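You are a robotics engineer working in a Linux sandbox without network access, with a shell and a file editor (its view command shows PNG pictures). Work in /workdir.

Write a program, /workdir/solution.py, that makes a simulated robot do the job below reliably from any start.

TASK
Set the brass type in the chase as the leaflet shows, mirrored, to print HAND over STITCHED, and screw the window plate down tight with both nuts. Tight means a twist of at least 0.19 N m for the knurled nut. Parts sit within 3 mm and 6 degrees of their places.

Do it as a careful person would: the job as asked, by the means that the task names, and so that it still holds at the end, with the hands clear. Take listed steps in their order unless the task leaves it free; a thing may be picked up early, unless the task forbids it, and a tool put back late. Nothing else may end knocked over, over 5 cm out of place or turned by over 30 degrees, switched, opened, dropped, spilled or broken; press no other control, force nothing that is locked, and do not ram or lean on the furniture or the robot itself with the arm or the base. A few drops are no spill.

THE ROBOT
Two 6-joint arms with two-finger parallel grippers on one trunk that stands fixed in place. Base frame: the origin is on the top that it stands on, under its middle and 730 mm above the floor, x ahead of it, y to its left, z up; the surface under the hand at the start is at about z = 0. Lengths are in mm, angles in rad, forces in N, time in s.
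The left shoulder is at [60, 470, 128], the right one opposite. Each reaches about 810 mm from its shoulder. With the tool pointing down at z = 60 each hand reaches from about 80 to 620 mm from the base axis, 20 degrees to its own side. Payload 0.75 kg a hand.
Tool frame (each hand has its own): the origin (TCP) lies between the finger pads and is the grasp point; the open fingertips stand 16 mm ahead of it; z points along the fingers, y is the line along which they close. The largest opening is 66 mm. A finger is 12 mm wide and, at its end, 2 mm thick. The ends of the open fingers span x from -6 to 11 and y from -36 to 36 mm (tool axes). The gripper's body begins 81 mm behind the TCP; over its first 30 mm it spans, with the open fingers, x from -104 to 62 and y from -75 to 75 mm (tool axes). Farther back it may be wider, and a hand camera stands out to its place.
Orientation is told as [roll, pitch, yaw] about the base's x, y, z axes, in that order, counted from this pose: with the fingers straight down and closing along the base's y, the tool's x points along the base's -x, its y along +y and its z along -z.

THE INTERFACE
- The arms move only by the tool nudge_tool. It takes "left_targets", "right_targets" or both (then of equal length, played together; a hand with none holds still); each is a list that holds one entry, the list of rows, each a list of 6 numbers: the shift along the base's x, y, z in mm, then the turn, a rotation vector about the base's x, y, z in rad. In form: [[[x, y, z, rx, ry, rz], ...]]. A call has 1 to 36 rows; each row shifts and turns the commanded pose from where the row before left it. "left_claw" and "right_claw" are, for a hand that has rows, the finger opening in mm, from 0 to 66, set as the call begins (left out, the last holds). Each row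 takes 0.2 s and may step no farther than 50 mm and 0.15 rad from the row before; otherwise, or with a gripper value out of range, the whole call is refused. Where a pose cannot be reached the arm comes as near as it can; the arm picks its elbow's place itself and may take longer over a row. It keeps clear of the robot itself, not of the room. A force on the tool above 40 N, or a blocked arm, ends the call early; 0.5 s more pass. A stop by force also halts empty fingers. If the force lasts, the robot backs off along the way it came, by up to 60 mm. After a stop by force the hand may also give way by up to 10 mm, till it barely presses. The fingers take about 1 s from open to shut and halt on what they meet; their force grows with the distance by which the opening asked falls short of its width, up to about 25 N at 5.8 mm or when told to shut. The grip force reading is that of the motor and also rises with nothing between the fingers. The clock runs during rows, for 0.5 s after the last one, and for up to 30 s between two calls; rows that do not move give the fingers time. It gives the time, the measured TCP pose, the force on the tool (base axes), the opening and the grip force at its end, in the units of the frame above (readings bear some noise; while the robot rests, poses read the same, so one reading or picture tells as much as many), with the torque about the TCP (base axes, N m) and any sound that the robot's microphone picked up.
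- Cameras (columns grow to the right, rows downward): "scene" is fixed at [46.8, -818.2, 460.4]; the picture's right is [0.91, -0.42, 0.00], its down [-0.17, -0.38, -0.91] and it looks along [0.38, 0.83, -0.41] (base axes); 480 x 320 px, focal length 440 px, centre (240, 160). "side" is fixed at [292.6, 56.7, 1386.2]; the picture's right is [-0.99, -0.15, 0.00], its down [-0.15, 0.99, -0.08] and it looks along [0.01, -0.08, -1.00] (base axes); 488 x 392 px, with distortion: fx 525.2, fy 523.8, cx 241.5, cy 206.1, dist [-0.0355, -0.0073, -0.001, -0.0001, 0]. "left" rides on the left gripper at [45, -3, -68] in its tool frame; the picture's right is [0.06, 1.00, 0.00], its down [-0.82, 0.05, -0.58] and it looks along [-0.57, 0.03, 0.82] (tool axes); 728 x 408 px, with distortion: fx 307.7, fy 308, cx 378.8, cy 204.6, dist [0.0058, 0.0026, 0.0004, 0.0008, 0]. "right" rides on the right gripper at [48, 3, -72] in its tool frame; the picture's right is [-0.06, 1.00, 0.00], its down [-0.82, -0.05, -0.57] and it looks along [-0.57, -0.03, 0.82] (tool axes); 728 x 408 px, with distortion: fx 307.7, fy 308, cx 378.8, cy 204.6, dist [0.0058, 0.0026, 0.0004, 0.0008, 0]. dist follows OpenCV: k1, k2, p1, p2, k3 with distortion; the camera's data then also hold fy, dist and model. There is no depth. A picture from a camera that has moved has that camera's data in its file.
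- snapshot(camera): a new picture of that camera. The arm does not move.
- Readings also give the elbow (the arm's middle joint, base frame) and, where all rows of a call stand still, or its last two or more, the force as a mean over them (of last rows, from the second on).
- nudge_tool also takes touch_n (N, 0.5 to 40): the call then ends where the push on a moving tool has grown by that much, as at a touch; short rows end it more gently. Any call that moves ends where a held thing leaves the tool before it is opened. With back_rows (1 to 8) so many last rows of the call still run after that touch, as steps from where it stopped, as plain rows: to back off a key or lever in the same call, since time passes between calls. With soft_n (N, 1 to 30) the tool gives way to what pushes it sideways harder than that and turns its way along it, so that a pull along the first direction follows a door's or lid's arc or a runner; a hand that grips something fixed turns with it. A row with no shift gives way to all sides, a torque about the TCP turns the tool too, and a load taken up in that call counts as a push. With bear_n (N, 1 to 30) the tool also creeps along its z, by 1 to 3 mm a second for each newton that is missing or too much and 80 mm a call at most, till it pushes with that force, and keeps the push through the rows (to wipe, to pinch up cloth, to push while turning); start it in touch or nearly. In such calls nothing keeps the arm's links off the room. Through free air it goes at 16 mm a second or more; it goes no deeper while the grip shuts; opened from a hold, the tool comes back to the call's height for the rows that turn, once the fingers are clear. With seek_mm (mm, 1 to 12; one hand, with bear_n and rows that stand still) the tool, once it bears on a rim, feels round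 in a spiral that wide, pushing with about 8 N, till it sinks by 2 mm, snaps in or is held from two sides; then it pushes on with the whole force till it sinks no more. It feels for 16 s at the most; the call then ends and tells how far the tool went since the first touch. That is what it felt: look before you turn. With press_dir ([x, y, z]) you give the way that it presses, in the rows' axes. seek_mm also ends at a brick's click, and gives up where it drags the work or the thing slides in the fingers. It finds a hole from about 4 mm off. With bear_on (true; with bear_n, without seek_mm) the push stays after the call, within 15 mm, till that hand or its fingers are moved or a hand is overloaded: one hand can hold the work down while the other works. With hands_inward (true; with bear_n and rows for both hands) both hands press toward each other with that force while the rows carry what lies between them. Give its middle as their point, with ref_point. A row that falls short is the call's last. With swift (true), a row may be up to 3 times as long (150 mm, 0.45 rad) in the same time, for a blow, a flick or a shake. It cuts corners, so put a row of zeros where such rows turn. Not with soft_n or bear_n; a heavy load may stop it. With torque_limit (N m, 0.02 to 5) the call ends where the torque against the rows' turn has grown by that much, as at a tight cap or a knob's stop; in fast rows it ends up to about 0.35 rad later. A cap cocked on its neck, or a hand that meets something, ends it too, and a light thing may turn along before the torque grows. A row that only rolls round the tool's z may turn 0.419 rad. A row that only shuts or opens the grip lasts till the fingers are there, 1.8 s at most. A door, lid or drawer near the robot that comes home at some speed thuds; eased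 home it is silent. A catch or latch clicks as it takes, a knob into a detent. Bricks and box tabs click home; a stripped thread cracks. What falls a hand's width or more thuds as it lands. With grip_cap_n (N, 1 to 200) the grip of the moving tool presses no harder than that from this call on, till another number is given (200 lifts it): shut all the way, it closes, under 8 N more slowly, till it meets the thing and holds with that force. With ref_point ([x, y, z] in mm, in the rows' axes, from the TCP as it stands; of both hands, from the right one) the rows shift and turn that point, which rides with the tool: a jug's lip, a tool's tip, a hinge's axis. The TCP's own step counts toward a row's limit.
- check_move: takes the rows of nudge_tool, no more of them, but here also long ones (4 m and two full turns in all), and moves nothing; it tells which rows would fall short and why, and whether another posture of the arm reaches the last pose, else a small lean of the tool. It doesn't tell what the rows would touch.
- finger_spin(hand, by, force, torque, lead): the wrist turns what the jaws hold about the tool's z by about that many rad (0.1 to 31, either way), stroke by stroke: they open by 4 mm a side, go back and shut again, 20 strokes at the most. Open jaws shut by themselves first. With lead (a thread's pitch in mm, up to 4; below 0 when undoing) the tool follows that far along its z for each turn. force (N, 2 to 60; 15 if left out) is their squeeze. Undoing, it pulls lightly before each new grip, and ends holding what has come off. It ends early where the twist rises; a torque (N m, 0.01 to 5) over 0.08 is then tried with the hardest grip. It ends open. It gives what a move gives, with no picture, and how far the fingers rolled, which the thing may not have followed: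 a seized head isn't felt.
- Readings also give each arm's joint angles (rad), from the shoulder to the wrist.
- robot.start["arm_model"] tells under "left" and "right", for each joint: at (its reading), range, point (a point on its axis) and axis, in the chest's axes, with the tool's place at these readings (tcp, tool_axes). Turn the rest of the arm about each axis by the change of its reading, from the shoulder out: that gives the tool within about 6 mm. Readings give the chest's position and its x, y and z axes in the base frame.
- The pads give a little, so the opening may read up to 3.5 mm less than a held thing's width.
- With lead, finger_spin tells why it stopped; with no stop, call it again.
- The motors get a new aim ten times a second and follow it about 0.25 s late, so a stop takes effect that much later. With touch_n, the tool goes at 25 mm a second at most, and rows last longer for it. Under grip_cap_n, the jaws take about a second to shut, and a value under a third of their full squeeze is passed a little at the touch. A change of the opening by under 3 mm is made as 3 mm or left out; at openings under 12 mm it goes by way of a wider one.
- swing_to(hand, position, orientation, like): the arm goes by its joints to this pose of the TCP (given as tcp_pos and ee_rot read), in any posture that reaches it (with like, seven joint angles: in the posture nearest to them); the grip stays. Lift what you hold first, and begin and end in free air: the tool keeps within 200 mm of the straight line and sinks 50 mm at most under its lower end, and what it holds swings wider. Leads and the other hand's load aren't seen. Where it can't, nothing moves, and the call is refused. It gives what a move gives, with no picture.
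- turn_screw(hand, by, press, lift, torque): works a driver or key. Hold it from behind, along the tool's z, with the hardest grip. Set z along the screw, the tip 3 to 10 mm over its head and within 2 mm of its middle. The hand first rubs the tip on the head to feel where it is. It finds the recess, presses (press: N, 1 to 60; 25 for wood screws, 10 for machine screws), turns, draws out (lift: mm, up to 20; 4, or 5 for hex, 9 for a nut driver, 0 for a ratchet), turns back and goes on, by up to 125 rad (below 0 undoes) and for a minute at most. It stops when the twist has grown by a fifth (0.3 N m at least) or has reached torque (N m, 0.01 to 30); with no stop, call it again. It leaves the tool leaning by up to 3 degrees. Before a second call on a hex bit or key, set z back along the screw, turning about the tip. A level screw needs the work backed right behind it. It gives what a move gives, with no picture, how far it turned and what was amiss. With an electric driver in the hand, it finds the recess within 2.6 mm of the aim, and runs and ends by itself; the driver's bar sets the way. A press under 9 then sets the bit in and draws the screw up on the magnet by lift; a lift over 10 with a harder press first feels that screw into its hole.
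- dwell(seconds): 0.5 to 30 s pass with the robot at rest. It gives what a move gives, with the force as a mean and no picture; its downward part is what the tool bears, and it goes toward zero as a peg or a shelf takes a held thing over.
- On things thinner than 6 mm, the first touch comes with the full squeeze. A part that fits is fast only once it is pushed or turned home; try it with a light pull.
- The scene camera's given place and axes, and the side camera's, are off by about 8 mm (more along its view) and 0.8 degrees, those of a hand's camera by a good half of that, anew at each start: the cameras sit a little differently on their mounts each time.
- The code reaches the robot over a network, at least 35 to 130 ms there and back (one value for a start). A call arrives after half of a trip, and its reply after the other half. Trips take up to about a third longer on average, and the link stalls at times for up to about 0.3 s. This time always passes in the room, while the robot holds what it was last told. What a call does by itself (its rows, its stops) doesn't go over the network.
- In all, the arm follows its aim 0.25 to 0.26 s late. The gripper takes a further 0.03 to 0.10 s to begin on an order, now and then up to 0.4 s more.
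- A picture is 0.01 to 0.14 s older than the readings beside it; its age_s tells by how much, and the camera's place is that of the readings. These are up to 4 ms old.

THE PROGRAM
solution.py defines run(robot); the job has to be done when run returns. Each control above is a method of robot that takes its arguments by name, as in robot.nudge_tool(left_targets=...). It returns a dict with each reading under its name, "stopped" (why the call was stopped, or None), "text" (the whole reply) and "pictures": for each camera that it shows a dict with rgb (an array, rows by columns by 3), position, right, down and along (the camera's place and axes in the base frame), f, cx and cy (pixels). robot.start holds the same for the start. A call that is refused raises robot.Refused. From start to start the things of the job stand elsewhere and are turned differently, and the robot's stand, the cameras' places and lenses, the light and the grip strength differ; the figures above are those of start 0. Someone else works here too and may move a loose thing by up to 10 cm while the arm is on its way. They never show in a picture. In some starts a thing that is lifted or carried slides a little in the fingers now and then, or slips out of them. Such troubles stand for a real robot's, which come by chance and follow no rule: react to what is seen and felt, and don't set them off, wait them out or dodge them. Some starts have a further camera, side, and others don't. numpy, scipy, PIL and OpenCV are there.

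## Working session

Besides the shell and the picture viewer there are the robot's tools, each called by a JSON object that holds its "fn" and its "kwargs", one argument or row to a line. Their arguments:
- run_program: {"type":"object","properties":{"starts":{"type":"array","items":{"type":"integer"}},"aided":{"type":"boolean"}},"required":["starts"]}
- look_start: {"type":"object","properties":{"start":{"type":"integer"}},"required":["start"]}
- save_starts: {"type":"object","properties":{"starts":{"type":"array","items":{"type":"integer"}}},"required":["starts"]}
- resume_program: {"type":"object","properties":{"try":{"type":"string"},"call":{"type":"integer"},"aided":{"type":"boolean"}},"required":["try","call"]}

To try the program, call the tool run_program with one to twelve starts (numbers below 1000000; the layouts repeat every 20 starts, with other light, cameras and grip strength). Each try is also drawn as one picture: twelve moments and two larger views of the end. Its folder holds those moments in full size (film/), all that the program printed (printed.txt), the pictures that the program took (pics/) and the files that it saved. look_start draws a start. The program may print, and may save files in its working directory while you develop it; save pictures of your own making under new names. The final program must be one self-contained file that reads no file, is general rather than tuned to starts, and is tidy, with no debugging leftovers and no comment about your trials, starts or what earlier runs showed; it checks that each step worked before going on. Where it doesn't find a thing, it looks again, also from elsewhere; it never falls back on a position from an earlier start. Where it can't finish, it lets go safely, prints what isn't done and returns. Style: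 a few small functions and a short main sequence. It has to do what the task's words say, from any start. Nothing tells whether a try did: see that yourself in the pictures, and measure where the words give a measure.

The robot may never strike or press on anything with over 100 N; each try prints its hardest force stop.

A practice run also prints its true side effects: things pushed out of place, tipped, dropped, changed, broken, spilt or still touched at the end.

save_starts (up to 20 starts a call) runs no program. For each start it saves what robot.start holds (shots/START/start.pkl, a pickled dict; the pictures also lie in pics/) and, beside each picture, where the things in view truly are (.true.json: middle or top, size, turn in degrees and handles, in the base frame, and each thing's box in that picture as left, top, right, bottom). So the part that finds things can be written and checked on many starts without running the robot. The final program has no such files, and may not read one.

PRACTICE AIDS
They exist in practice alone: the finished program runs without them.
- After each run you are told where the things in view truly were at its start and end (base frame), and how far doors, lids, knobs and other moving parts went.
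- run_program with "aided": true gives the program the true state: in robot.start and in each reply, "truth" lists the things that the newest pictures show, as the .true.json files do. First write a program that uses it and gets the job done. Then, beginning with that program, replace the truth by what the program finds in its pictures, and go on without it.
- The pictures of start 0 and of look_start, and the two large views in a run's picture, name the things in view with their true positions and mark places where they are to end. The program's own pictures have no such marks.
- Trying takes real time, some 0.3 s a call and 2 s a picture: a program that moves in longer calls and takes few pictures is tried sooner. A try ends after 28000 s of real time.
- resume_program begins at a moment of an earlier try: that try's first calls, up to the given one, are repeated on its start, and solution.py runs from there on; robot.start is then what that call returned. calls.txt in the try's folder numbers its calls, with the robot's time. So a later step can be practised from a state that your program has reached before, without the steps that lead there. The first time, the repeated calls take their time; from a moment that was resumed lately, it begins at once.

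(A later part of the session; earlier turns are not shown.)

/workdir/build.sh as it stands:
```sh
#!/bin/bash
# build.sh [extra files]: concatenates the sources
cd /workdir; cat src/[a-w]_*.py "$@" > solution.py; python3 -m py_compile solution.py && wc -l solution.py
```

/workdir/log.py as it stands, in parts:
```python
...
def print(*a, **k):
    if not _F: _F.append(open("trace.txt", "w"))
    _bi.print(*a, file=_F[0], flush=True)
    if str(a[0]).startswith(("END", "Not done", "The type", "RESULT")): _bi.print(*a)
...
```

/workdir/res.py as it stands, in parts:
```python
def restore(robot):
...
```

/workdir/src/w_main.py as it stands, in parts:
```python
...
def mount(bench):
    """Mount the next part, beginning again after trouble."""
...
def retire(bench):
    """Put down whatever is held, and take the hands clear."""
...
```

```bash
cd /workdir && ls && wc -l src/*.py && cat x14.py res.py
```

```text
Ms.pkl
P.txt
__pycache__
b1.py
b2.py
b3.py
b4.py
base0.py
base1.py
build.sh
c1.py
cap.py
chase_bench.pkl
crop.py
dev.py
e1.py
e2.py
e3.py
ed.py
f1.py
f10.py
f11.py
f2.py
f9.py
fg.npy
fin.py
fing.pkl
g1.py
g2.py
gl1.py
gl2.py
h1.py
kin.py
log.py
m1.py
m2.py
m3.py
m4.py
mask1.npy
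mkres.py
mont.py
n1.py
n2.py
n3.py
n4.py
n5.py
nn.py
p1.py
p2.py
p3.py
pics
py
q1.py
q2.py
q3.py
q4.py
q5.py
q6.py
r1.py
r2.py
rd.py
res.py
runs
s1.py
s2.py
s3.py
sc.py
sd.pkl
sheet.py
shots
sl.py
solution.py
spots.pkl
src
src_009
src_023
src_025
src_029
src_030
src_032
src_033
src_035
src_043
src_044
src_048
src_old
st1.py
start0
t1.py
t2.py
t3.py
t4.py
t5.py
t6.py
t7.py
t8.py
t9.py
tab.py
tr.sh
v1.py
v2.py
v3.py
v4.py
view
vis0.py
x1.py
x10.py
x11.py
x12.py
x13.py
x14.py
x2.py
x3.py
x4.py
x5.py
x6.py
x7.py
x8.py
x9.py
z1.py
z2.py
   89 src/a_geom.py
   79 src/b_shapes.py
  128 src/c_parts.py
  156 src/d_view.py
  191 src/e_find.py
  211 src/f_arm.py
  192 src/g_bench.py
  207 src/h_plan.py
  206 src/i_move.py
   71 src/j_set.py
  146 src/k_clamp.py
  125 src/w_main.py
 1801 total
CAP = 420
def main(robot):
    bench = restore(robot)
    try:
        while bench.count < 18: mount(bench)
    except Unfinished as e: print("END", e, bench.count)
    finally:
        print("RESULT count", bench.count)
        retire(bench)


def restore(robot):
    import base64, zlib
    s, st = _pk.loads(zlib.decompress(base64.b64decode("eJztWHt0E1UaT/qylOIKvhCRrSwgIoS82rQUvFPKYaCFUkBUhJKm7aQTSZOSTGiKRcqrUBkWOR3EIlbArVDtYeuKKA+ZIFpBURG7KB4VCAu2BZryEPYoj70z9046IWnaPesf7p69f2Tu3Pu97u/7vvt9k/KoddH9FeJYyA1l73Ay9uJiqoDLYqMYys1wT2+PUCgYSxE1KkGtUsdZKTNjZPKLjcV256iEWTq9QZU0PCEpWZUyPEGrNaj0OYiEoowOOwMpIJNmuMCqNogPvF/isDgZo9nuyIeCZ41Qq5KFXSgKTjWYpsheRNk6ZMAdtRY9dJjCXkzZLLbCUQlJiaoUtGSG75RDkgyFoeVn7RYbk2CyFVoppygxRZ8iaEzUiQ+18GNINuC5RpWsFecp+mTpQNY8ewnk1BjEs+rUWvGRqFel5MQ5LIV0ACxJSapEaKpWrRHOpNUmq5IlKj8ywkHUSLv00EpEQfAYEDKiyRKRHx8ZMho/QIgmECG0djtEarwehJFBI9qlMej8uOj0Kf55kk4vwqYx+M8mgaTXihbrUgwCqV6jExyfT1NOJgEiZGEsdpuoQSsJgwhpJAqTW9Q/S4Pcolar9Sh0hmPQhHdpU1jE/hONUufkcDB0YcBypAIPNl4etlwON5QkXLuq4dhAElNT8MRqPQzH5xTbUxbBIjFYtuAUuf2e50hQVh+rGdJS6pdMsXfdHs4iB99SjaSC0zpxkPwutCKJR84LFM9z0qTm/annlg94n8KWYy9yJJFdKkphewcFO0cCrAJvyt2J9LTNSQRlF9aS4JTwoJ3+Y5CgZWS/1/bNPyRbuZFa8Ez/+ljI9WRU3ypmL8XKEgFhaJ4tIkYSjjazMEhivkqcUGyvgJRA5PObkWiPBWNCWCVM4uW5gRBcYlu/esqJVBL4J7l5k49erLtOsb2DkgSxnDUjMySsSXBSclO8PGUQtR/sZUGo9wpIHhnsfYIzSBZmfYLzCAH/U0T8xN1zEknQOOgHAWgZzD+vWxwDF2Urv2AacPZi3a8/WVfBiJFlF4LSdAyd1OM+griI0iP4pHcGphky4BAGxK+FyI0UfQC92pF0Aq1I3i7ZMirJe65/+oiOeBeRk1b9dAHbfh0dR8J0FMXGFlvyGZcD6hKqTZQQUeIs1m8ve5/NVVRcqjLm2x2UqshlZSwmh8NUyrHxRgeVb7c5GYcrn+GqODZapOTYO2wFiKSKy1Qs59KVedwKbho3NFOZGbmco9VsdAFTWkwJLBHmZK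5yJdqNZJWjuaysrIxbcIg/mQqGy6tM7yuC+4WDQPGUTXwuxPkOB8HBbTZa9AZHj6S1gjZaL9c1GnJ/npr11drZ2/l+nlkJaRd9YPfE+IjHVlQAkTuqwF5iC8PcWKQvf49oBQd+Hjp7zYe1IGJvdJ97gBcxR5usdhiPnXN/WLH1qU+1XvDIpsqGUy214JWzD21tntDKi9xKM4xkZ6rodzYi3w3fSurFDIZvpfDNUoX3zMKbk0BRHVUA0yyEzmikc+jJjb1rP9hfArirMcaXJ1FgRHr/c96kUfiZAaQwQCcoshdQVo6NcZgKLCY4iTYVUkYnvLyqUYi6JHwDo6LzIyPhDDLWQ3tEXx3urq/otRfKQOJ2IPnKpJ2hHla3lO+Wr7Y1Zhoq01rBRNWth29creVnvc2frxndXV/dbHK3DNF4gVO0oZaH4N3LZiBf0U/+jj1VK95YD7pcbA+To8iI6ALTOcKES1vb7DFt7r4ELDnjJ75o/VQlLzmJ11OnmApJMGQCcWrea+Ww5Dx+64Fs3QCh5Cw+3/Rmbwr6D16jlHQveWLt49Y+uvJFksATdB3diDsyZsO6sSS4zOr3b6ufHfoWElfB5hO7kl+ZBu+/2O/KJ5qfM1Lh5E57IvfNggMkoVzf+OtR57FOaKGVxcKNL1lJZEl37MJcXPAmyEwI3g6wsKttsxPXTsdlqYjOREVU3HZk4tW84bg2z8MlGXU9TXg1exPW4miQCXc14jqefR7T0eMRN8VGmdwWf4UIvuP5dpmVoFX5uk319kck8NYucFsH0l1ViEAnhefmvUI78uwiGEFjji/K27md5L/4Mu1Sn2+ct3P/Zdv+Jw5VkPwwVK/Qdvmt9YOY6WtIfgV8/PnyZBL4bqkmNG8dAM8Y47RaClAdrESDYiNhD4Nbxj0Y26lS//L0Ydwy9mDsdqtRXkMlPEi+n1Qtn8ftRQAEknYSYHvQGTGtf5Xk/VbKb0i6CvUX0QvvX/L1MthfKAdXXygrlvcXVZdefGtHFsmnxd29KPnjdNhfDNxYsmHuVNhfXJnTM6v39xS97vedX3TN7ZnlCZ9ZnvCZ1cm26TjqkTzub3FuzDsmSx1HNuYursFJ4pgv2y5RYm5LpJSgB2XC5+Ns9VgSsHAac1P01k6TCsiTij9z77vO1ndoEjT3id4Lg/zfSqouuEFz3BuTRi6Fnzhn/vDInpHnnyJB3TtHypa9+0Mn3DyBu/GAZp1fvPGk6+qNgbJwpRtk2UT/DaFxFrevFunjaya6rih6R1D+TK8bpp6hNcHM/ezROTUP9kAaZ0x62RhzlevoQSXVaBvThjLI5XIJJSo6nzY5qRDVMiozqoKjUwJbRXpMqEax/LPN3/oi20v4a7UlT66+5QPj4p7ePu3DxfwL61593dBoJ9Iu7rhr9A0fH3t3pCmyyc2PeeqTihM/VvO7T6082PejCcSVaRGpGeer+eavtv6Y61wM3C8t3XP3DR+oBE0/RNURhCLsaMedRr7dBctPZm82hqHhl4l4B7GRNleoXgCdzgttd6+sn5LU5gN/qpus7PdGMVh0ZefqpKYG/uD1CauOf5FLPL80ShN9Mx8s/fglzT3f+sALJxcevG/0LtBrwa+l3900e/a/x1wrPd4Axsa7C6uSd/HqS9w/MhthuwsSE2es0nXLdnoEvHPzTVaTAzbn3cE8PVb3zymH17b4AFcBqVZwdEu4M4Jqx5gtp32gLfWn+5/b38DHHtDcjEp7kz/6qt2dtWMO8cd2rfvmpAZwk953RtXqA1Tc8Y9tiVv4ZXWakk3ONKL59LXdyblvAW3O+1eeKN0EdmZkvxPb7gNDBu9gziXou3fGi/SV9NgPzq5WPHb0vGQ2rKdmBxUi/CbnCP0hRCJPI/9QKQv1oTI2JzK8Af/ZUCpDr+IRuNQtQkVnhMFboSiVEmWIxS5VK4IW/NxBhwkjMnipy8OEMkayBioPYXYHuUgTUot/p4PeL/P/4zca6H4thJka4jtQTNVne0K45Zmo7HqEIFQETTojVMhiLBxhsOiuCLuysduEfvh+c8Lfzsb/DUI/LN0J5v/qIWZiTJHQ6Yj9Tbiqv/yrM7SqpZ5fb5o14JuEVvD3mkPKY3le8D1Ztm3mtYke17klnzVd8gH7+MsjDmjfANMfemZme8MWUN5Te/zxbZHE3MFLZ26+kwEJb2/qNdTqBaXr1tYPGtbKj+11oXLvd9OJ8Jbiqh/GPuW+thdKYNex+XrOnS891Ao++bS1OcPkBSe/rLm2ZU+Gx/XA/q9n+HxA33LHfaO3vMVfi/2lab1xM68oyXhv3uCHCePGxo/q+84F+xZ4B821eMGaTYa/Dhzeyo/bUDSoV49p3bKPYpUMRxLLFqM/tpU2LnOnq4JT/QtOeLm8")))
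    class Proxy:
        start = s
    bench = Bench(Proxy)
    for arm, m in zip(bench.arms, st["mounts"]):
        arm.robot, arm.mount = robot, m
        arm.read(robot.start)
    bench.chase, bench.count, bench.free, bench.green = st["chase"], st["count"], st["free"], st["green"]
    bench.things = [Thing(*t) for t in st["things"]]
    bench.surveys = 1
    for arm in bench.arms:
        if norm(arm.pose[:3, 3] - (230, 380 * arm.side, 250)) > 30: bench.arm = arm
        arm.regain_aim()
    bench.arm = bench.arm or bench.arms[0]
    print("restored", bench.count, bench.arm.hand, [_p(t) for t in bench.things])
    return bench
```

```bash
cd /workdir && diff -ru src_048 src
```

```text
diff -ru src_048/f_arm.py src/f_arm.py
--- src_048/f_arm.py	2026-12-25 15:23:46.118519761 +0000
+++ src/f_arm.py	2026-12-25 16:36:46.925098564 +0000
@@ -115,7 +115,7 @@
     def go(self, *goals, pace=45, opening=None):
         """Move through free air from where the hand is."""
         if norm(between(self.aim, self.pose)[3:]) > 0.35:
-            self.swing(self.rest(self.joints), self.joints)
+            self.regain_aim()
         self.plan = self.joints
         self.push(*goals, pace=pace, opening=opening)
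 
@@ -166,7 +166,7 @@
                 self.aim = self.pose
                 raise Trouble(self.reply["stopped"])
         if "out of reach" in self.reply["text"]:
-            self.swing(self.rest(self.joints), self.joints)
+            self.regain_aim()
 
     def grip(self, opening, **options):
         self.send([self.aim] * 2, opening, **options)
@@ -179,16 +179,21 @@
         self.aim, stopped = self.aim @ turn(Z * angle), self.reply["stopped"]
         if stopped:
             self.aim = self.pose
-            self.swing(self.rest(self.joints), self.joints)
+            self.regain_aim()
         return stopped or ""
 
     def swing(self, goal, near=None):
-        """Go by the joints, which also makes the aim known again."""
+        """Go by the joints."""
         angles, joints = Rotation.from_matrix(goal[:3, :3]).as_euler("xyz").tolist(), self.solve(goal, near)
         like = np.insert(joints, 2, 0).tolist()
         self.read(self.robot.swing_to(hand=self.hand, position=goal[:3, 3].tolist(), orientation=angles, like=like))
         self.plan, self.way, self.aim = joints, np.zeros(6), goal
 
+    def regain_aim(self):
+        """Make the aim known again: where the hand is, but clear of the joints' ends."""
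+        joints = np.clip(self.joints, *(self.ranges + (0.06, -0.06)).T)
+        self.swing(self.rest(joints), joints)
+
     def view(self, picture):
         return View(picture, camera_pose(picture) @ inv(self.given_mount), self.mount)
 
diff -ru src_048/g_bench.py src/g_bench.py
--- src_048/g_bench.py	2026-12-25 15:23:46.118858151 +0000
+++ src/g_bench.py	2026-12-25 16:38:06.761257206 +0000
@@ -19,7 +19,7 @@
 
     def use(self, arm):
         if self.arm not in (None, arm):
-            self.arm.travel(shift(z=max(0, 160 - self.arm.pose[2, 3])) @ self.arm.pose)
+            self.arm.go(shift(z=max(0, 160 - self.arm.pose[2, 3])) @ self.arm.pose)
             self.arm.park()
         self.arm = arm
 
@@ -103,6 +103,15 @@
                 self.chase = chase
         return seen
 
+    def note_plate(self, view, point):
+        """Bring the plate's pose up to date, if it lies close to the point."""
+        for plate in [thing for thing in self.things if thing.name == PLATE]:
+            if (abs(apply(inv(plate.pose), point)[:2]) < (160, 80)).all():
+                pose, share, count = locate(view, SHAPES[PLATE], plate.pose, 33)
+                if share > 0.55 and count > 100:
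+                    self.forget(plate)
+                    self.things.append(plate._replace(pose=pose))
+
     @staticmethod
     def in_plain_sight(thing, view):
         return view.shows(view.project(middle_of(thing) + DISC * 0.7)).all()
@@ -162,8 +171,8 @@
         boxes += [(self.chase @ shift(x, 0, 6), (3, 3, 7)) for x in (-STUD, STUD)]
         for other in self.things:
             if other.name == PLATE != thing.name or norm(middle_of(other)[:2] - middle_of(thing)[:2]) > 10:
-                size = {NUT: (13, 13, 4.5), PLATE: (113, 29, 2)}.get(other.name, (7.2, 9, 12))
-                boxes.append((frame(other.pose[:3, :3], middle_of(other)), size))
+                size = {NUT: (13, 13, 4.5), PLATE: (113, 29, 10)}.get(other.name, (7.2, 9, 12))
+                boxes.append((frame(other.pose[:3, :3], middle_of(other) - 8 * Z * (other.name == PLATE)), size))
         return boxes
 
 
diff -ru src_048/h_plan.py src/h_plan.py
--- src_048/h_plan.py	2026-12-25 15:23:46.118707221 +0000
+++ src/h_plan.py	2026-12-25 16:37:28.390462323 +0000
@@ -26,7 +26,8 @@
     gaps = np.where(margin, points[..., 2] - floor - MAT, 99)
     for pose, size in boxes:
         near = norm(hands[:, :2, 3] - pose[:2, 3]) < 220 + size[0]
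-        gaps[near] = np.minimum(gaps[near], norm(np.maximum(abs(apply(inv(pose), points[near])) - size, 0)))
+        beyond = abs(apply(inv(pose), points[near])) - size
+        gaps[near] = np.minimum(gaps[near], norm(np.maximum(beyond, 0)) + np.minimum(beyond.max(-1), 0))
     return np.interp((gaps - margin).min(1), [-7, 0, 2.5, 8], [12, 6, 0.6, 0])
 
 
diff -ru src_048/i_move.py src/i_move.py
--- src_048/i_move.py	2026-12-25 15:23:46.118835611 +0000
+++ src/i_move.py	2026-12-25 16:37:28.391679523 +0000
@@ -33,6 +33,7 @@
     bench.note_room(view)
     seen = [thing for thing in bench.note_things(view, place) if norm(middle_of(thing)[:2] - place[:2]) < 60]
     bench.forget(hint)
+    bench.note_plate(view, place)
     like = [thing for thing in seen if could_be(thing, hint.name) or hint.name == UNREAD != NUT != thing.name]
     stood = on_rim(hint) and hint.view is None and not any(map(stands, like))  # put there, so it only seems to lean
     if hint.name == PLATE or bench.at_seat(hint) and (hint.name == NUT or all(apart(thing, hint) > 12 for thing in like)):
@@ -200,6 +201,6 @@
         arm.held, bench.seat_in_doubt = None, bench.covers(below, 25)
     opening = None if arm.held else max(arm.opening + 10, 23)
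     arm.send([arm.aim] * 4 + [shift(z=max(20, TRAVEL - arm.pose[2, 3])) @ arm.aim], opening, grip_cap_n=FULL)
-    arm.swing(arm.rest(arm.joints), arm.joints)
-    if arm.joints[4] < 0.1:  # the wrist has flipped over
+    arm.regain_aim()
+    if arm.joints[4] < 0.1 or bench.troubles > 3 and not arm.held:  # the wrist has flipped over, or the arm is stuck
         arm.park()
```

```bash
cd /workdir && cat log.py && cat src/w_main.py src/f_arm.py
```

```text
import pickle as _pk, time as _time, sys as _sys, traceback as _tb
np.set_printoptions(precision=1, suppress=True, linewidth=190)
READS,  LOG, _S = [], [], dict(t=0, calls=0)
import builtins as _bi
_F = []
def print(*a, **k):
    if not _F: _F.append(open("trace.txt", "w"))
    _bi.print(*a, file=_F[0], flush=True)
    if str(a[0]).startswith(("END", "Not done", "The type", "RESULT")): _bi.print(*a)
def d6(a, b):
    m = inv(a) @ b
    return np.r_[m[:3, 3], np.degrees(rotvec(m))]
def _p(t): return "%s%s %s %.2f" % (t.name, "" if stands(t) else "~%.1f" % t.pose[2, 2], np.r_[middle_of(t), np.degrees(heading(t.pose))].round().astype(int), t.quality)
def _logged_look(self):
    reply = self.robot.snapshot(camera=self.hand)
    pic, t = reply["pictures"][self.hand], reply.get("truth") or []
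    t = t["things"] if isinstance(t, dict) else t
    if _S["bench"].count >= 16 and _S.get("truth"):
        for x in t:
            if "plate" in x["name"] or "nut" in x["name"]: print("        TRUE", *[v for k, v in x.items() if k != "box"])
    v = self.view(pic).hide_fingers(self.opening)
    f = _sys._getframe(1)
    while f.f_code.co_name in ("watch_held", "watch_chase", "w", "hover"): f = f.f_back
    LOG.append(dict(pic={**pic, "rgb": None}, snap=len(LOG) + _S.get("cal", 0), hand=v.hand, mount=self.mount, op=self.opening, h=self.hand, tag=f.f_code.co_name, t=self.reply["time"],
                    chase=_S["bench"].chase, count=_S["bench"].count, truth=t, held=self.held and (self.held.thing.name, self.held.hold)))
    v.n = len(LOG) - 1
    return v
Arm.look = _logged_look
_read = Arm.read
def _logged_read(self, reply):
    _S["t"] = reply["time"]; _S["calls"] += 1; _read(self, reply)
    if hasattr(self, "aim") and any(w in reply["text"] for w in ("short", "reach", "near")): print("   TEXT", _S["t"], reply["stopped"], [l[:300] for l in reply["text"].split("\n") if any(w in l for w in ("short", "reach", "near"))])
    if any(w in reply["text"] for w in ("crack", "thud", "sound", "heard", "click")): print("   SOUND", _S["t"], [l[:200] for l in reply["text"].split("\n") if any(w in l for w in ("crack", "thud", "sound", "heard", "click"))])
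    if _time.time() - _T0 > globals().get("CAP", 3700) and not _S.get("cut"): _S["cut"] = 1; raise Unfinished("DEV TIME CAP")
    if hasattr(self, "aim"): READS.append((reply["time"], self.hand, self.joints, self.solve(self.aim, self.joints), reply[self.hand + "_wrist_force"], reply[self.hand + "_moment"], self.forward(self.joints)[1], self.opening, _sys._getframe(2).f_code.co_name))
Arm.read = _logged_read
_binit = Bench.__init__
def _init(self, robot):
    _S["bench"] = self; _binit(self, robot)
Bench.__init__ = _init
def _wrap(name, before=None, after=None, space=None):
    space = space or globals()
    f = space[name] if isinstance(space, dict) else getattr(space, name)
    def w(*a, **k):
        if before: print(before(*a, **k))
        r = f(*a, **k)
        if after:
            t = after(r, *a, **k)
            if t: print(t)
        return r
    if isinstance(space, dict): space[name] = w
    else: setattr(space, name, w)
def _state(b):
    return dict(chase=b.chase, count=b.count, things=[t._replace(view=None)[:3] for t in b.things], free=b.free, green=b.green, mounts=[a.mount for a in b.arms], t=_S["t"], n=len(LOG))
STATES = []
def _mount(b):
    name = PARTS[b.count]; STATES.append(_state(b))
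    return "== %s %d  t=%.0f view %d real %.0f cpu %.0f" % (name, b.count, _S["t"], len(LOG), _time.time() - _T0, _time.process_time())
_wrap("mount", _mount)
_wrap("survey", None, lambda r, b: "survey chase %s free %d\n  " % (None if b.chase is None else d6(np.eye(4), b.chase), b.free.sum()) + "\n  ".join(map(_p, b.things)), Bench)
_wrap("search_for", lambda b, n, near: "  SEARCH %s near %s view %d" % (n, near, len(LOG)), None, Bench)
_wrap("sight", None, lambda r, b, h, g: "  sight v%d %s -> %s" % (len(LOG) - 1, _p(h), r and _p(r)))
_wrap("choose_grip", None, lambda r, b, t, *a: None if r else "  NO GRIP " + _p(t))
_wrap("pick", lambda b, g: "  pick %s skew %.1f cost %.2f direct %d lean %s op %.0f x %s z %s" % (g.arm.hand, norm(rotvec(g.skew)), g.cost, g.direct, g.lean and round(g.lean, 2), g.opening, *((g.thing.pose @ g.hold)[:3, [0, 2]].T * 10)),
      lambda r, b, g: "   held v%d op %.1f off %s" % (len(LOG) - 1, g.arm.opening, d6(g.hold, g.arm.held.hold)))
_wrap("put_aside", None, lambda r, b: "  ASIDE v%d %s" % (len(LOG) - 1, _p(b.things[-1])))
_fit = fit
def fit(*a, **k):
    r = _fit(*a, **k); _S["fitpose"] = r[0]; _S["q"] = _S.get("q", [])[-3:] + [r[1:]]; return r
_wrap("watch_chase", None, lambda r, b, reach, o=(): "    v%d %s q %.2f %.2f/%d C %s F %s" % (len(LOG) - 1, b.arm.held and d6(b.chase @ SEATS[min(b.count, 18)], b.arm.held.thing.pose), b.arm.held.thing.quality if b.arm.held else 0, *_S["q"][-1], d6(np.eye(4), b.chase)[[0, 1, 2, 5]], np.array(b.arm.reply[b.arm.hand + "_wrist_force"]).round().astype(int)))
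_wrap("in_place", None, lambda r, b: "   IN PLACE %s %s q %.2f/%d" % (r, d6(b.chase @ SEATS[min(b.count, 18)], _S["fitpose"]), *_S["q"][-1]))
def _roll(r, a, angle, *k, **kk):
    f = _sys._getframe(2).f_code.co_name; _S.setdefault("tw", [])
    if f == "tighten": _S["tw"].append("%.2f:%.2f" % (a.winding(), a.reply[a.hand + "_moment"][2]))
    if r: return "     ROLL STOP %s %.2f j6 %.2f op %.1f %s" % (f, angle, a.joints[5], a.opening, r[:70])
    if f == "screw_down": return "     stroke op %.1f" % a.opening
_wrap("roll", None, _roll, Arm)
def _tight(r, a, tw):
    t, _S["tw"] = _S["tw"], []
    return "     TIGHTEN %.2f %s op %.1f %s" % (np.mean(sorted(tw + [0] * 3)[-3:]), tight(tw), a.opening, " ".join(t[-8:]))
_wrap("tighten", None, _tight)
_wrap("surround_nut", None, lambda r, b, s, h, a=0: "   NUT v%d h %.1f -> %.1f fit %s q %.2f/%d hand %s" % (len(LOG) - 1, h, r, d6(b.chase @ s, _S["fitpose"]), *_S["q"][-1], d6(b.chase @ s, b.arm.pose)))
_wrap("regain", lambda b: "   TROUBLE %s" % (_sys._getframe(2).f_locals.get("trouble") or _sys._getframe(3).f_locals.get("trouble")))
_wrap("calibrate", None, lambda r, a: _S.update(cal=_S.get("cal", 0) + 1), Arm)
_wrap("find_chase", lambda b: "  FIND CHASE", None, Bench)
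_T0 = _time.time()
_run = run
def run(robot):
    try: globals().get("main", _run)(robot)
    except Unfinished as e: print("END", e)
    except Exception: print("END", _tb.format_exc())
    finally:
        import resource
        print("END t=%.0f calls %d views %d real %.0f cpu %.0f mem %.0f" % (_S["t"], _S["calls"], len(LOG), _time.time() - _T0, _time.process_time(), resource.getrusage(0).ru_maxrss / 1e3))
        _pk.dump(LOG, open("log.pkl", "wb")); _pk.dump(READS, open("reads.pkl", "wb")); _pk.dump(STATES + [_state(_S["bench"])], open("states.pkl", "wb"))
_wrap("fallen_in", None, lambda r, b: "   FALLEN IN %s v%d" % (r, len(LOG) - 1))


# ---------------------------------------------------------------- the job

def title(name):
    return {BLANK: "blank", "*": "lozenge", UNREAD: "block", NUT: NUT, PLATE: PLATE}.get(name, name + " block")


def seated(bench, thing):
    """Whether the thing is the next part and sits in its place, or is a nut on its stud."""
    name, seat = PARTS[bench.count], SEATS[bench.count]
    limits = (4, 4, 10, .2, .2, 4) if name == NUT else (3, 2.5, 3, .09, .09, .09)
    return thing.name == name and any((abs(offset(bench, seat, twin.pose)) < limits).all() for twin in twins(thing))


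def in_place(bench):
    """Whether the part just let go of shows in its seat. If not, it is noted as a loose thing there."""
    view = watch_chase(bench, 8)
    thing = Thing(PARTS[bench.count], bench.chase @ SEATS[bench.count], 1)
    pose, share, _ = fit(view, SHAPES[thing.name], thing.pose, [2, 2, 2, .02, .02, .04], bench.under(thing))
    if share > (0.47 if thing.name == PLATE else 0.55) and seated(bench, thing._replace(pose=pose)):
        return True
    bench.things.append(thing)
    return False


def fallen_in(bench):
    """Whether the next block has fallen right into its seat. If not, whatever lies there is fetched first."""
    bench.seat_in_doubt = False
    hands = [bench.chase @ SEATS[bench.count] @ upright(0, 0, 85, yaw) for yaw in (0, PI)]
    arm, hand = min(((arm, hand) for arm in bench.arms for hand in hands), key=lambda way: way[0].strain(way[1]))
    bench.use(arm)
    arm.travel(hand, 50)
    watch_chase(bench, 33)
    return in_place(bench)


def ready(bench):
    """Whether the hand holds the next part so that it can put it in."""
    name, held = PARTS[bench.count], bench.arm.held
    return (held.direct and held.thing.name == name and fit_to_set(name, held.hold, 2.5) and bench.troubles < 3
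            and effort(bench.arm, over(bench, SEATS[bench.count], 0, 0, 0)) < np.inf)


def attempt(bench):
    """Fetch the next part and put it in, or else put it on the mat for a better grip; whether it is mounted."""
    name, seat = PARTS[bench.count], SEATS[bench.count]
    if not (bench.arm.held or bench.on_stud):
        if bench.seat_in_doubt and name in TYPE and fallen_in(bench):
            return True
        grip = find(bench, name)
        if not seated(bench, grip.thing):
            pick(bench, grip)
        else:
            bench.forget(*[thing for thing in bench.things if apart(thing, grip.thing) < 5])
            if name != NUT:
                return True
            bench.on_stud = True
    if bench.arm.held:
        tried = ready(bench)
        if not (tried and {PLATE: set_plate, NUT: start_nut}.get(name, set_block)(bench, seat)):
            put_aside(bench)
            bench.seat_in_doubt = tried or bench.troubles > 0
            return False
        bench.on_stud = name == NUT
    return screw_down(bench, seat) if bench.on_stud else in_place(bench)


def mount(bench):
    """Mount the next part, beginning again after trouble."""
    trouble, bench.failed, bench.on_stud, bench.strokes, bench.twists = None, [], False, 0, []
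    last_survey = bench.surveys + 7
    for _ in range(25):
        if bench.surveys > last_survey:
            break
        try:
            if trouble:
                regain(bench)
            if isinstance(trouble, ChaseLost):
                bench.find_chase()
            trouble = None
            if attempt(bench):
                bench.count += 1
                return
        except (Trouble, bench.arm.robot.Refused) as error:
            trouble = error
    raise Unfinished(f"the {title(PARTS[bench.count])} could not be put in")


def prepare(bench):
    """Calibrate the cameras and find the things."""
    for _ in range(3):
        try:
            for arm in bench.arms:
                arm.calibrate()
            return bench.survey()
        except (Trouble, bench.arms[0].robot.Refused):
            bench.use(None)
    raise Unfinished("the chase was not found")


def retire(bench):
    """Put down whatever is held, and take the hands clear."""
    for _ in range(3):
        try:
            if bench.arm:
                regain(bench)
                if bench.arm.held:
                    put_aside(bench)
            return bench.use(None)
        except (Trouble, Unfinished, bench.arm.robot.Refused):
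            pass


def run(robot):
    bench = Bench(robot)
    try:
        prepare(bench)
        while bench.count < len(PARTS):
            mount(bench)
        print("The type is set and both nuts are tight.")
    except Unfinished as reason:
        print(f"Not done: {reason}. Still to mount: {', '.join(title(name) for name in PARTS[bench.count:])}.")
    finally:
        retire(bench)


# ---------------------------------------------------------------- the arms

TRAVEL = 110  # the height at which the hands move about
FULL = 200  # the cap that leaves the grip its full force


class Arm:
    """One arm. Its poses are the hand's: level when the fingers point down, x away from the camera, z up."""

    USED = [0, 1, 3, 4, 5, 6]

    def __init__(self, robot, hand):
        self.robot, self.hand, self.side = robot, hand, 1 if hand == "left" else -1
        model = robot.start["arm_model"][hand]
        chest = frame(np.transpose(robot.start["chest axes"]), robot.start["chest position"])
        self.at, self.ranges = np.array(model["at"])[self.USED], np.array(model["range"])[self.USED]
        self.points = apply(chest, model["point"])[self.USED]
        self.axes = unit(np.array(model["axis"])[self.USED] @ chest[:3, :3].T)
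        self.home = chest @ frame(rot(rotvec(np.transpose(model["tool_axes"]))), model["tcp"]) @ turn(Y * PI)
        self.read(robot.start)
        self.mount = self.given_mount = inv(self.pose) @ camera_pose(robot.start["pictures"][hand])
        self.aim, self.plan, self.way, self.held = self.pose, self.joints, np.zeros(6), None

    def read(self, reply):
        self.reply, self.opening = reply, reply[self.hand + "_opening"]
        axes = Rotation.from_euler("xyz", reply[self.hand + "_ee_rot"]).as_matrix()
        self.pose = frame(axes, reply[self.hand + "_tcp_pos"])
        self.joints = self.solve(self.pose, np.array(reply[self.hand + "_joint angles"])[self.USED])

    def forward(self, joints):
        """The hand's pose at these joint angles, and its Jacobian."""
        pose, axes, points = np.eye(4), [], []
        for axis, point, angle in zip(self.axes, self.points, joints - self.at):
            axes.append(pose[:3, :3] @ axis)
            points.append(apply(pose, point))
            spin = rot(axis * angle)
            pose = pose @ frame(spin, point - spin @ point)
        pose = pose @ self.home
        return pose, np.c_[np.cross(axes, pose[:3, 3] - points), axes].T

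    def solve(self, pose, near=None):
        """Joint angles for the pose: close to those given, or else with the elbow up and the wrist unwound."""
        if near is None:
            out = pose[:2, 3] + 200 * pose[:2, 2] - self.points[0, :2]
            bearing, first = (np.arctan2(v[1], v[0]) for v in (out, self.home[:2, 3] - self.points[0, :2]))
            near = np.array([self.at[0] + (bearing - first) * self.axes[0, 2], 0.3, 1.2, 0, 1.6, 0])
            reached, jacobian = self.forward(near)
            near[5] = wrap(heading(pose) - heading(reached)) * np.sign(jacobian[5, 5])
        joints, weights = np.array(near, float), np.array([1, 1, 1, 200, 200, 200])
        for _ in range(30):
            reached, jacobian = self.forward(joints)
            error, jacobian = between(reached, pose) * weights, jacobian * weights[:, None]
            if norm(error) < 0.002:
                break
            step = np.linalg.solve(jacobian.T @ jacobian + (4 + 120 * min(norm(error), 40)) * np.eye(6), jacobian.T @ error)
            joints += step * min(1, 0.4 / abs(step).max())
        return joints

    def winding(self, pose=None):
        """The last joint's angle, now or at a pose, counted anticlockwise about the hand's z."""
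        return (self.joints if pose is None else self.solve(pose))[5] * np.sign(self.axes[5] @ self.home[:3, 2])

    def strain(self, poses):
        """How awkward each pose is for the arm: 0 if it is easy, without end if it is near a joint's limit."""
        upper, fore, hand = norm(np.diff([*self.points[[1, 2, 4]], self.home[:3, 3]], axis=0))
        wrist = poses[..., :3, 3] + hand * poses[..., :3, 2] - self.points[1]
        bend = np.arccos(np.clip((norm(wrist) ** 2 - upper ** 2 - fore ** 2) / (2 * upper * fore), -1, 1))
        slope = (np.arcsin(unit(wrist)[..., 2]) - bend / 2)[..., None]
        forearm = np.einsum("...i,...ij", unit(wrist * (1, 1, 0)) * np.cos(slope) + Z * np.sin(slope), poses[..., :3, :3])
        roll, pitch = abs(np.arctan2(forearm[..., 1], forearm[..., 0])), np.arccos(-forearm[..., 2])
        easy = (bend > 0.3) & (bend < 2.7) & (slope[..., 0] + bend > 0.27) & (pitch < 2.1) & (roll < 2.8)
        return np.where(easy, 0.6 * np.maximum(0.75 - bend, 0) + np.maximum(bend - 2.3, 0) + 0.02 * roll ** 2, np.inf)

    def reaches(self, *goals):
        """Whether the hand gets to these poses without meeting the robot; None while the other arm is in the way."""
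        if min(norm(apply(goals[-1], [0 * Z, 150 * Z])[:, :2] - post).min() for post in (self.points[1, :2], 0)) > 260:
            return True
        poses = [self.aim, *[self.forward(joints)[0] for joints in self.route(self.joints, goals[0], 45)][3::4], *goals]
        rows = [between(a, b).tolist() for a, b in zip(poses, poses[1:])]
        text = self.robot.check_move(**{self.hand + "_targets": [rows]})["text"]
        short = text.split("(")[0].replace(",", " ").split()
        return None if "other arm" in text else all(str(len(rows) - k) not in short for k in range(len(goals)))

    def lag(self, joints, way):
        """How far friction and weight leave each joint behind its aim when it moves that way."""
        reach = abs(self.forward(joints)[1][2, 1])
        return np.where(way > 0, [4, 0, 3, 3, 4, 4], [-3, -0.095 * reach, -17, -3, -5, -4]) / 1000

    def route(self, joints, goal, pace):
        """Joint angles along a straight line to the goal, the wrist turning the way that it has room for."""
        start, end = self.forward(joints)[0], self.solve(goal)
        count = int(max(norm(goal[:3, 3] - start[:3, 3]) / pace, abs(end - joints)[3:].max() / 0.14)) + 1
        for share in np.arange(1, count + 1) / count:
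            blend = joints + share * (end - joints)
            place = start[:3, 3] + share * (goal[:3, 3] - start[:3, 3])
            yield self.solve(frame(self.forward(blend)[0][:3, :3], place), blend)

    def push(self, *goals, pace=10, opening=None):
        """Go on from the last goal, whether or not something has held the hand back."""
        lag, aims = self.solve(self.aim, self.plan) - self.plan, []
        for goal in goals:
            for joints in list(self.route(self.plan, goal, pace)):
                step = joints - self.plan
                way = np.where(abs(step) > 0.001, np.sign(step), self.way)
                fresh = (way != self.way) | (abs(step) > 0.02)
                lag = np.where(fresh, self.lag(joints, way), lag)
                if not aims and (fresh & (abs(step) < 0.02))[1:3].any():
                    aims.append(self.forward(self.plan + lag)[0])
                aims.append(self.forward(joints + lag)[0])
                self.plan, self.way = joints, way
        self.send(aims, opening)

    def go(self, *goals, pace=45, opening=None):
        """Move through free air from where the hand is."""
        if norm(between(self.aim, self.pose)[3:]) > 0.35:
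            self.regain_aim()
        self.plan = self.joints
        self.push(*goals, pace=pace, opening=opening)

    def travel(self, goal, opening=None):
        """Go over the top of everything, and make the aim known again if the arm has fallen short."""
        high = [shift(z=TRAVEL - pose[2, 3]) @ pose for pose in (self.pose, goal) if pose[2, 3] < TRAVEL - 15]
        self.go(*(high if norm(goal[:2, 3] - self.pose[:2, 3]) > 20 else []), goal, goal, opening=opening)
        if norm(between(self.pose, goal) * [1, 1, 1, 200, 200, 200]) > 20:
            self.swing(goal)

    def pressed(self):
        """Whether the hand feels more than its joints' friction."""
        force = self.reply[self.hand + "_wrist_force"]
        return force[2] > 10 or norm(force) > 22

    def settle(self, goal, within=1.0, tries=4):
        for _ in range(tries):
            if self.pressed() or norm(between(self.pose, goal) * [1, 1, 0.6, 40, 40, 70]) < within:
                break
            self.go(goal)

    def take_up_sag(self, goal):
        """Shift the aim by what the resting hand has drifted from the goal."""
        sag = goal[:3, 3] - self.pose[:3, 3]
        if norm(sag) > 2:
            self.send([shift(*sag) @ self.aim] * 2)

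    def rest(self, joints, lowering=0.5):
        """The aim that leaves the joints at these angles, with no urge to creep."""
        return self.forward(joints + lowering * self.lag(joints, 1) + (1 - lowering) * self.lag(joints, -1))[0]

    def relax(self, goal=None, lowering=0.5, opening=None):
        """Aim at where the hand is, or at a goal close by, so that it presses on nothing."""
        self.plan, self.way = self.joints if goal is None else self.solve(goal, self.joints), np.zeros(6)
        self.send([self.rest(self.plan, lowering)] * (1 if opening is None else 2), opening)

    def send(self, aims, opening=None, **options):
        rows = []
        for aim in aims:
            step = between(self.aim, aim)
            count = int(max(norm(step[:3]) / 49, norm(step[3:]) / 0.148)) + 1
            rows += [(step / count).tolist()] * count
            self.aim = aim
        claw = {} if opening is None else {self.hand + "_claw": min(opening, 66)}
        for first in range(0, len(rows), 36):
            self.read(self.robot.nudge_tool(**{self.hand + "_targets": [rows[first:first + 36]]}, **claw, **options))
            if self.reply["stopped"]:
                self.aim = self.pose
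                raise Trouble(self.reply["stopped"])
        if "out of reach" in self.reply["text"]:
            self.regain_aim()

    def grip(self, opening, **options):
        self.send([self.aim] * 2, opening, **options)

    def roll(self, angle, pace=0.41, **options):
        """Turn the last joint alone; why it was stopped, if it was."""
        count = int(abs(angle) / pace) + 1
        rows = [[0, 0, 0, *(self.aim[:3, 2] * angle / count).tolist()]] * count
        self.read(self.robot.nudge_tool(**{self.hand + "_targets": [rows]}, **options))
        self.aim, stopped = self.aim @ turn(Z * angle), self.reply["stopped"]
        if stopped:
            self.aim = self.pose
            self.regain_aim()
        return stopped or ""

    def swing(self, goal, near=None):
        """Go by the joints."""
        angles, joints = Rotation.from_matrix(goal[:3, :3]).as_euler("xyz").tolist(), self.solve(goal, near)
        like = np.insert(joints, 2, 0).tolist()
        self.read(self.robot.swing_to(hand=self.hand, position=goal[:3, 3].tolist(), orientation=angles, like=like))
        self.plan, self.way, self.aim = joints, np.zeros(6), goal

    def regain_aim(self):
        """Make the aim known again: where the hand is, but clear of the joints' ends."""
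        joints = np.clip(self.joints, *(self.ranges + (0.06, -0.06)).T)
        self.swing(self.rest(joints), joints)

    def view(self, picture):
        return View(picture, camera_pose(picture) @ inv(self.given_mount), self.mount)

    def look(self):
        return self.view(self.robot.snapshot(camera=self.hand)["pictures"][self.hand]).hide_fingers(self.opening)

    def park(self):
        self.swing(upright(230, 380 * self.side, 250, 0))

    def calibrate(self):
        """Find where the camera truly sits, from the start's picture and from the parking place."""
        first = find_mount(self.view(self.robot.start["pictures"][self.hand]), self.opening)
        self.park()
        second = find_mount(self.view(self.robot.snapshot(camera=self.hand)["pictures"][self.hand]), self.opening)
        self.mount = max(first, second, key=lambda result: result[1])[0]
```

```bash
cd /workdir && cat > x14.py <<'E'
CAP = 300
def main(robot):
    global _T0
    _T0 = _time.time()
    bench = restore(robot)
    try:
        while bench.count < 18: mount(bench)
    except Unfinished as e: print("END", e, bench.count)
    finally:
        print("RESULT count", bench.count)
        retire(bench)
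E
./build.sh log.py res.py x14.py
```

```text
1930 solution.py
```

{"fn": "resume_program", "kwargs": {
  "try": "048_start69",
  "call": 567,
  "aided": true
}}

```text
start 69: the program ran to its end; ended at 796 s after 113 calls; force stops 0; side effects: none; picture: runs/050_start69/film.png
truly, at the start (base frame, mm): type chase middle [250.0, 46.0, 29.0], turned -90.0 degrees; letter a block middle [326.0, 298.0, 27.0], turned 27.0 degrees; letter c block middle [348.0, 364.0, 27.0], turned -117.0 degrees; letter d block middle [351.0, 98.0, 27.0], turned 53.0 degrees; letter d block middle [313.0, 115.0, 27.0], turned -77.0 degrees; letter e block middle [282.0, 284.0, 27.0], turned -10.0 degrees; letter h block middle [252.0, 280.0, 27.0], turned -10.0 degrees; letter h block middle [350.0, 207.0, 27.0], turned 49.0 degrees; letter i block middle [376.0, 30.0, 27.0], turned -154.0 degrees; letter n block middle [233.0, -98.0, 27.0], turned -54.0 degrees; letter s block middle [185.0, -99.0, 27.0], turned 126.0 degrees; letter t block middle [381.0, -182.0, 27.0], turned 21.0 degrees; letter t block middle [223.0, -207.0, 27.0], turned -69.0 degrees; blank spacing block middle [339.0, -74.0, 25.0], turned 3.0 degrees; blank spacing block middle [187.0, -163.0, 25.0], turned -11.0 degrees; lozenge block middle [284.0, -303.0, 27.0], turned 114.0 degrees
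truly, at the end (base frame, mm): type chase middle [250.0, 45.0, 29.0], turned -90.0 degrees; letter a block middle [268.0, 37.0, 37.0], turned -90.0 degrees; letter c block middle [232.0, 52.0, 37.0], turned -90.0 degrees; letter d block middle [268.0, 67.0, 37.0], turned -90.0 degrees; letter d block middle [232.0, 97.0, 37.0], turned -90.0 degrees; letter e block middle [232.0, 82.0, 37.0], turned -90.0 degrees; letter h block middle [232.0, 67.0, 37.0], turned -90.0 degrees; letter h block middle [267.0, 22.0, 37.0], turned 90.0 degrees; letter i block middle [231.0, 22.0, 37.0], turned 90.0 degrees; letter n block middle [268.0, 52.0, 37.0], turned -90.0 degrees; letter s block middle [231.0, -8.0, 37.0], turned -90.0 degrees; letter t block middle [232.0, 37.0, 37.0], turned -90.0 degrees; letter t block middle [231.0, 7.0, 37.0], turned -90.0 degrees; blank spacing block middle [267.0, -8.0, 35.0], turned -90.0 degrees; blank spacing block middle [268.0, 96.0, 35.0], turned 90.0 degrees; lozenge block middle [268.0, 81.0, 37.0], turned -90.0 degrees
RESULT count 18
END t=796 calls 96 views 18 real 257 cpu 6 mem 238
```

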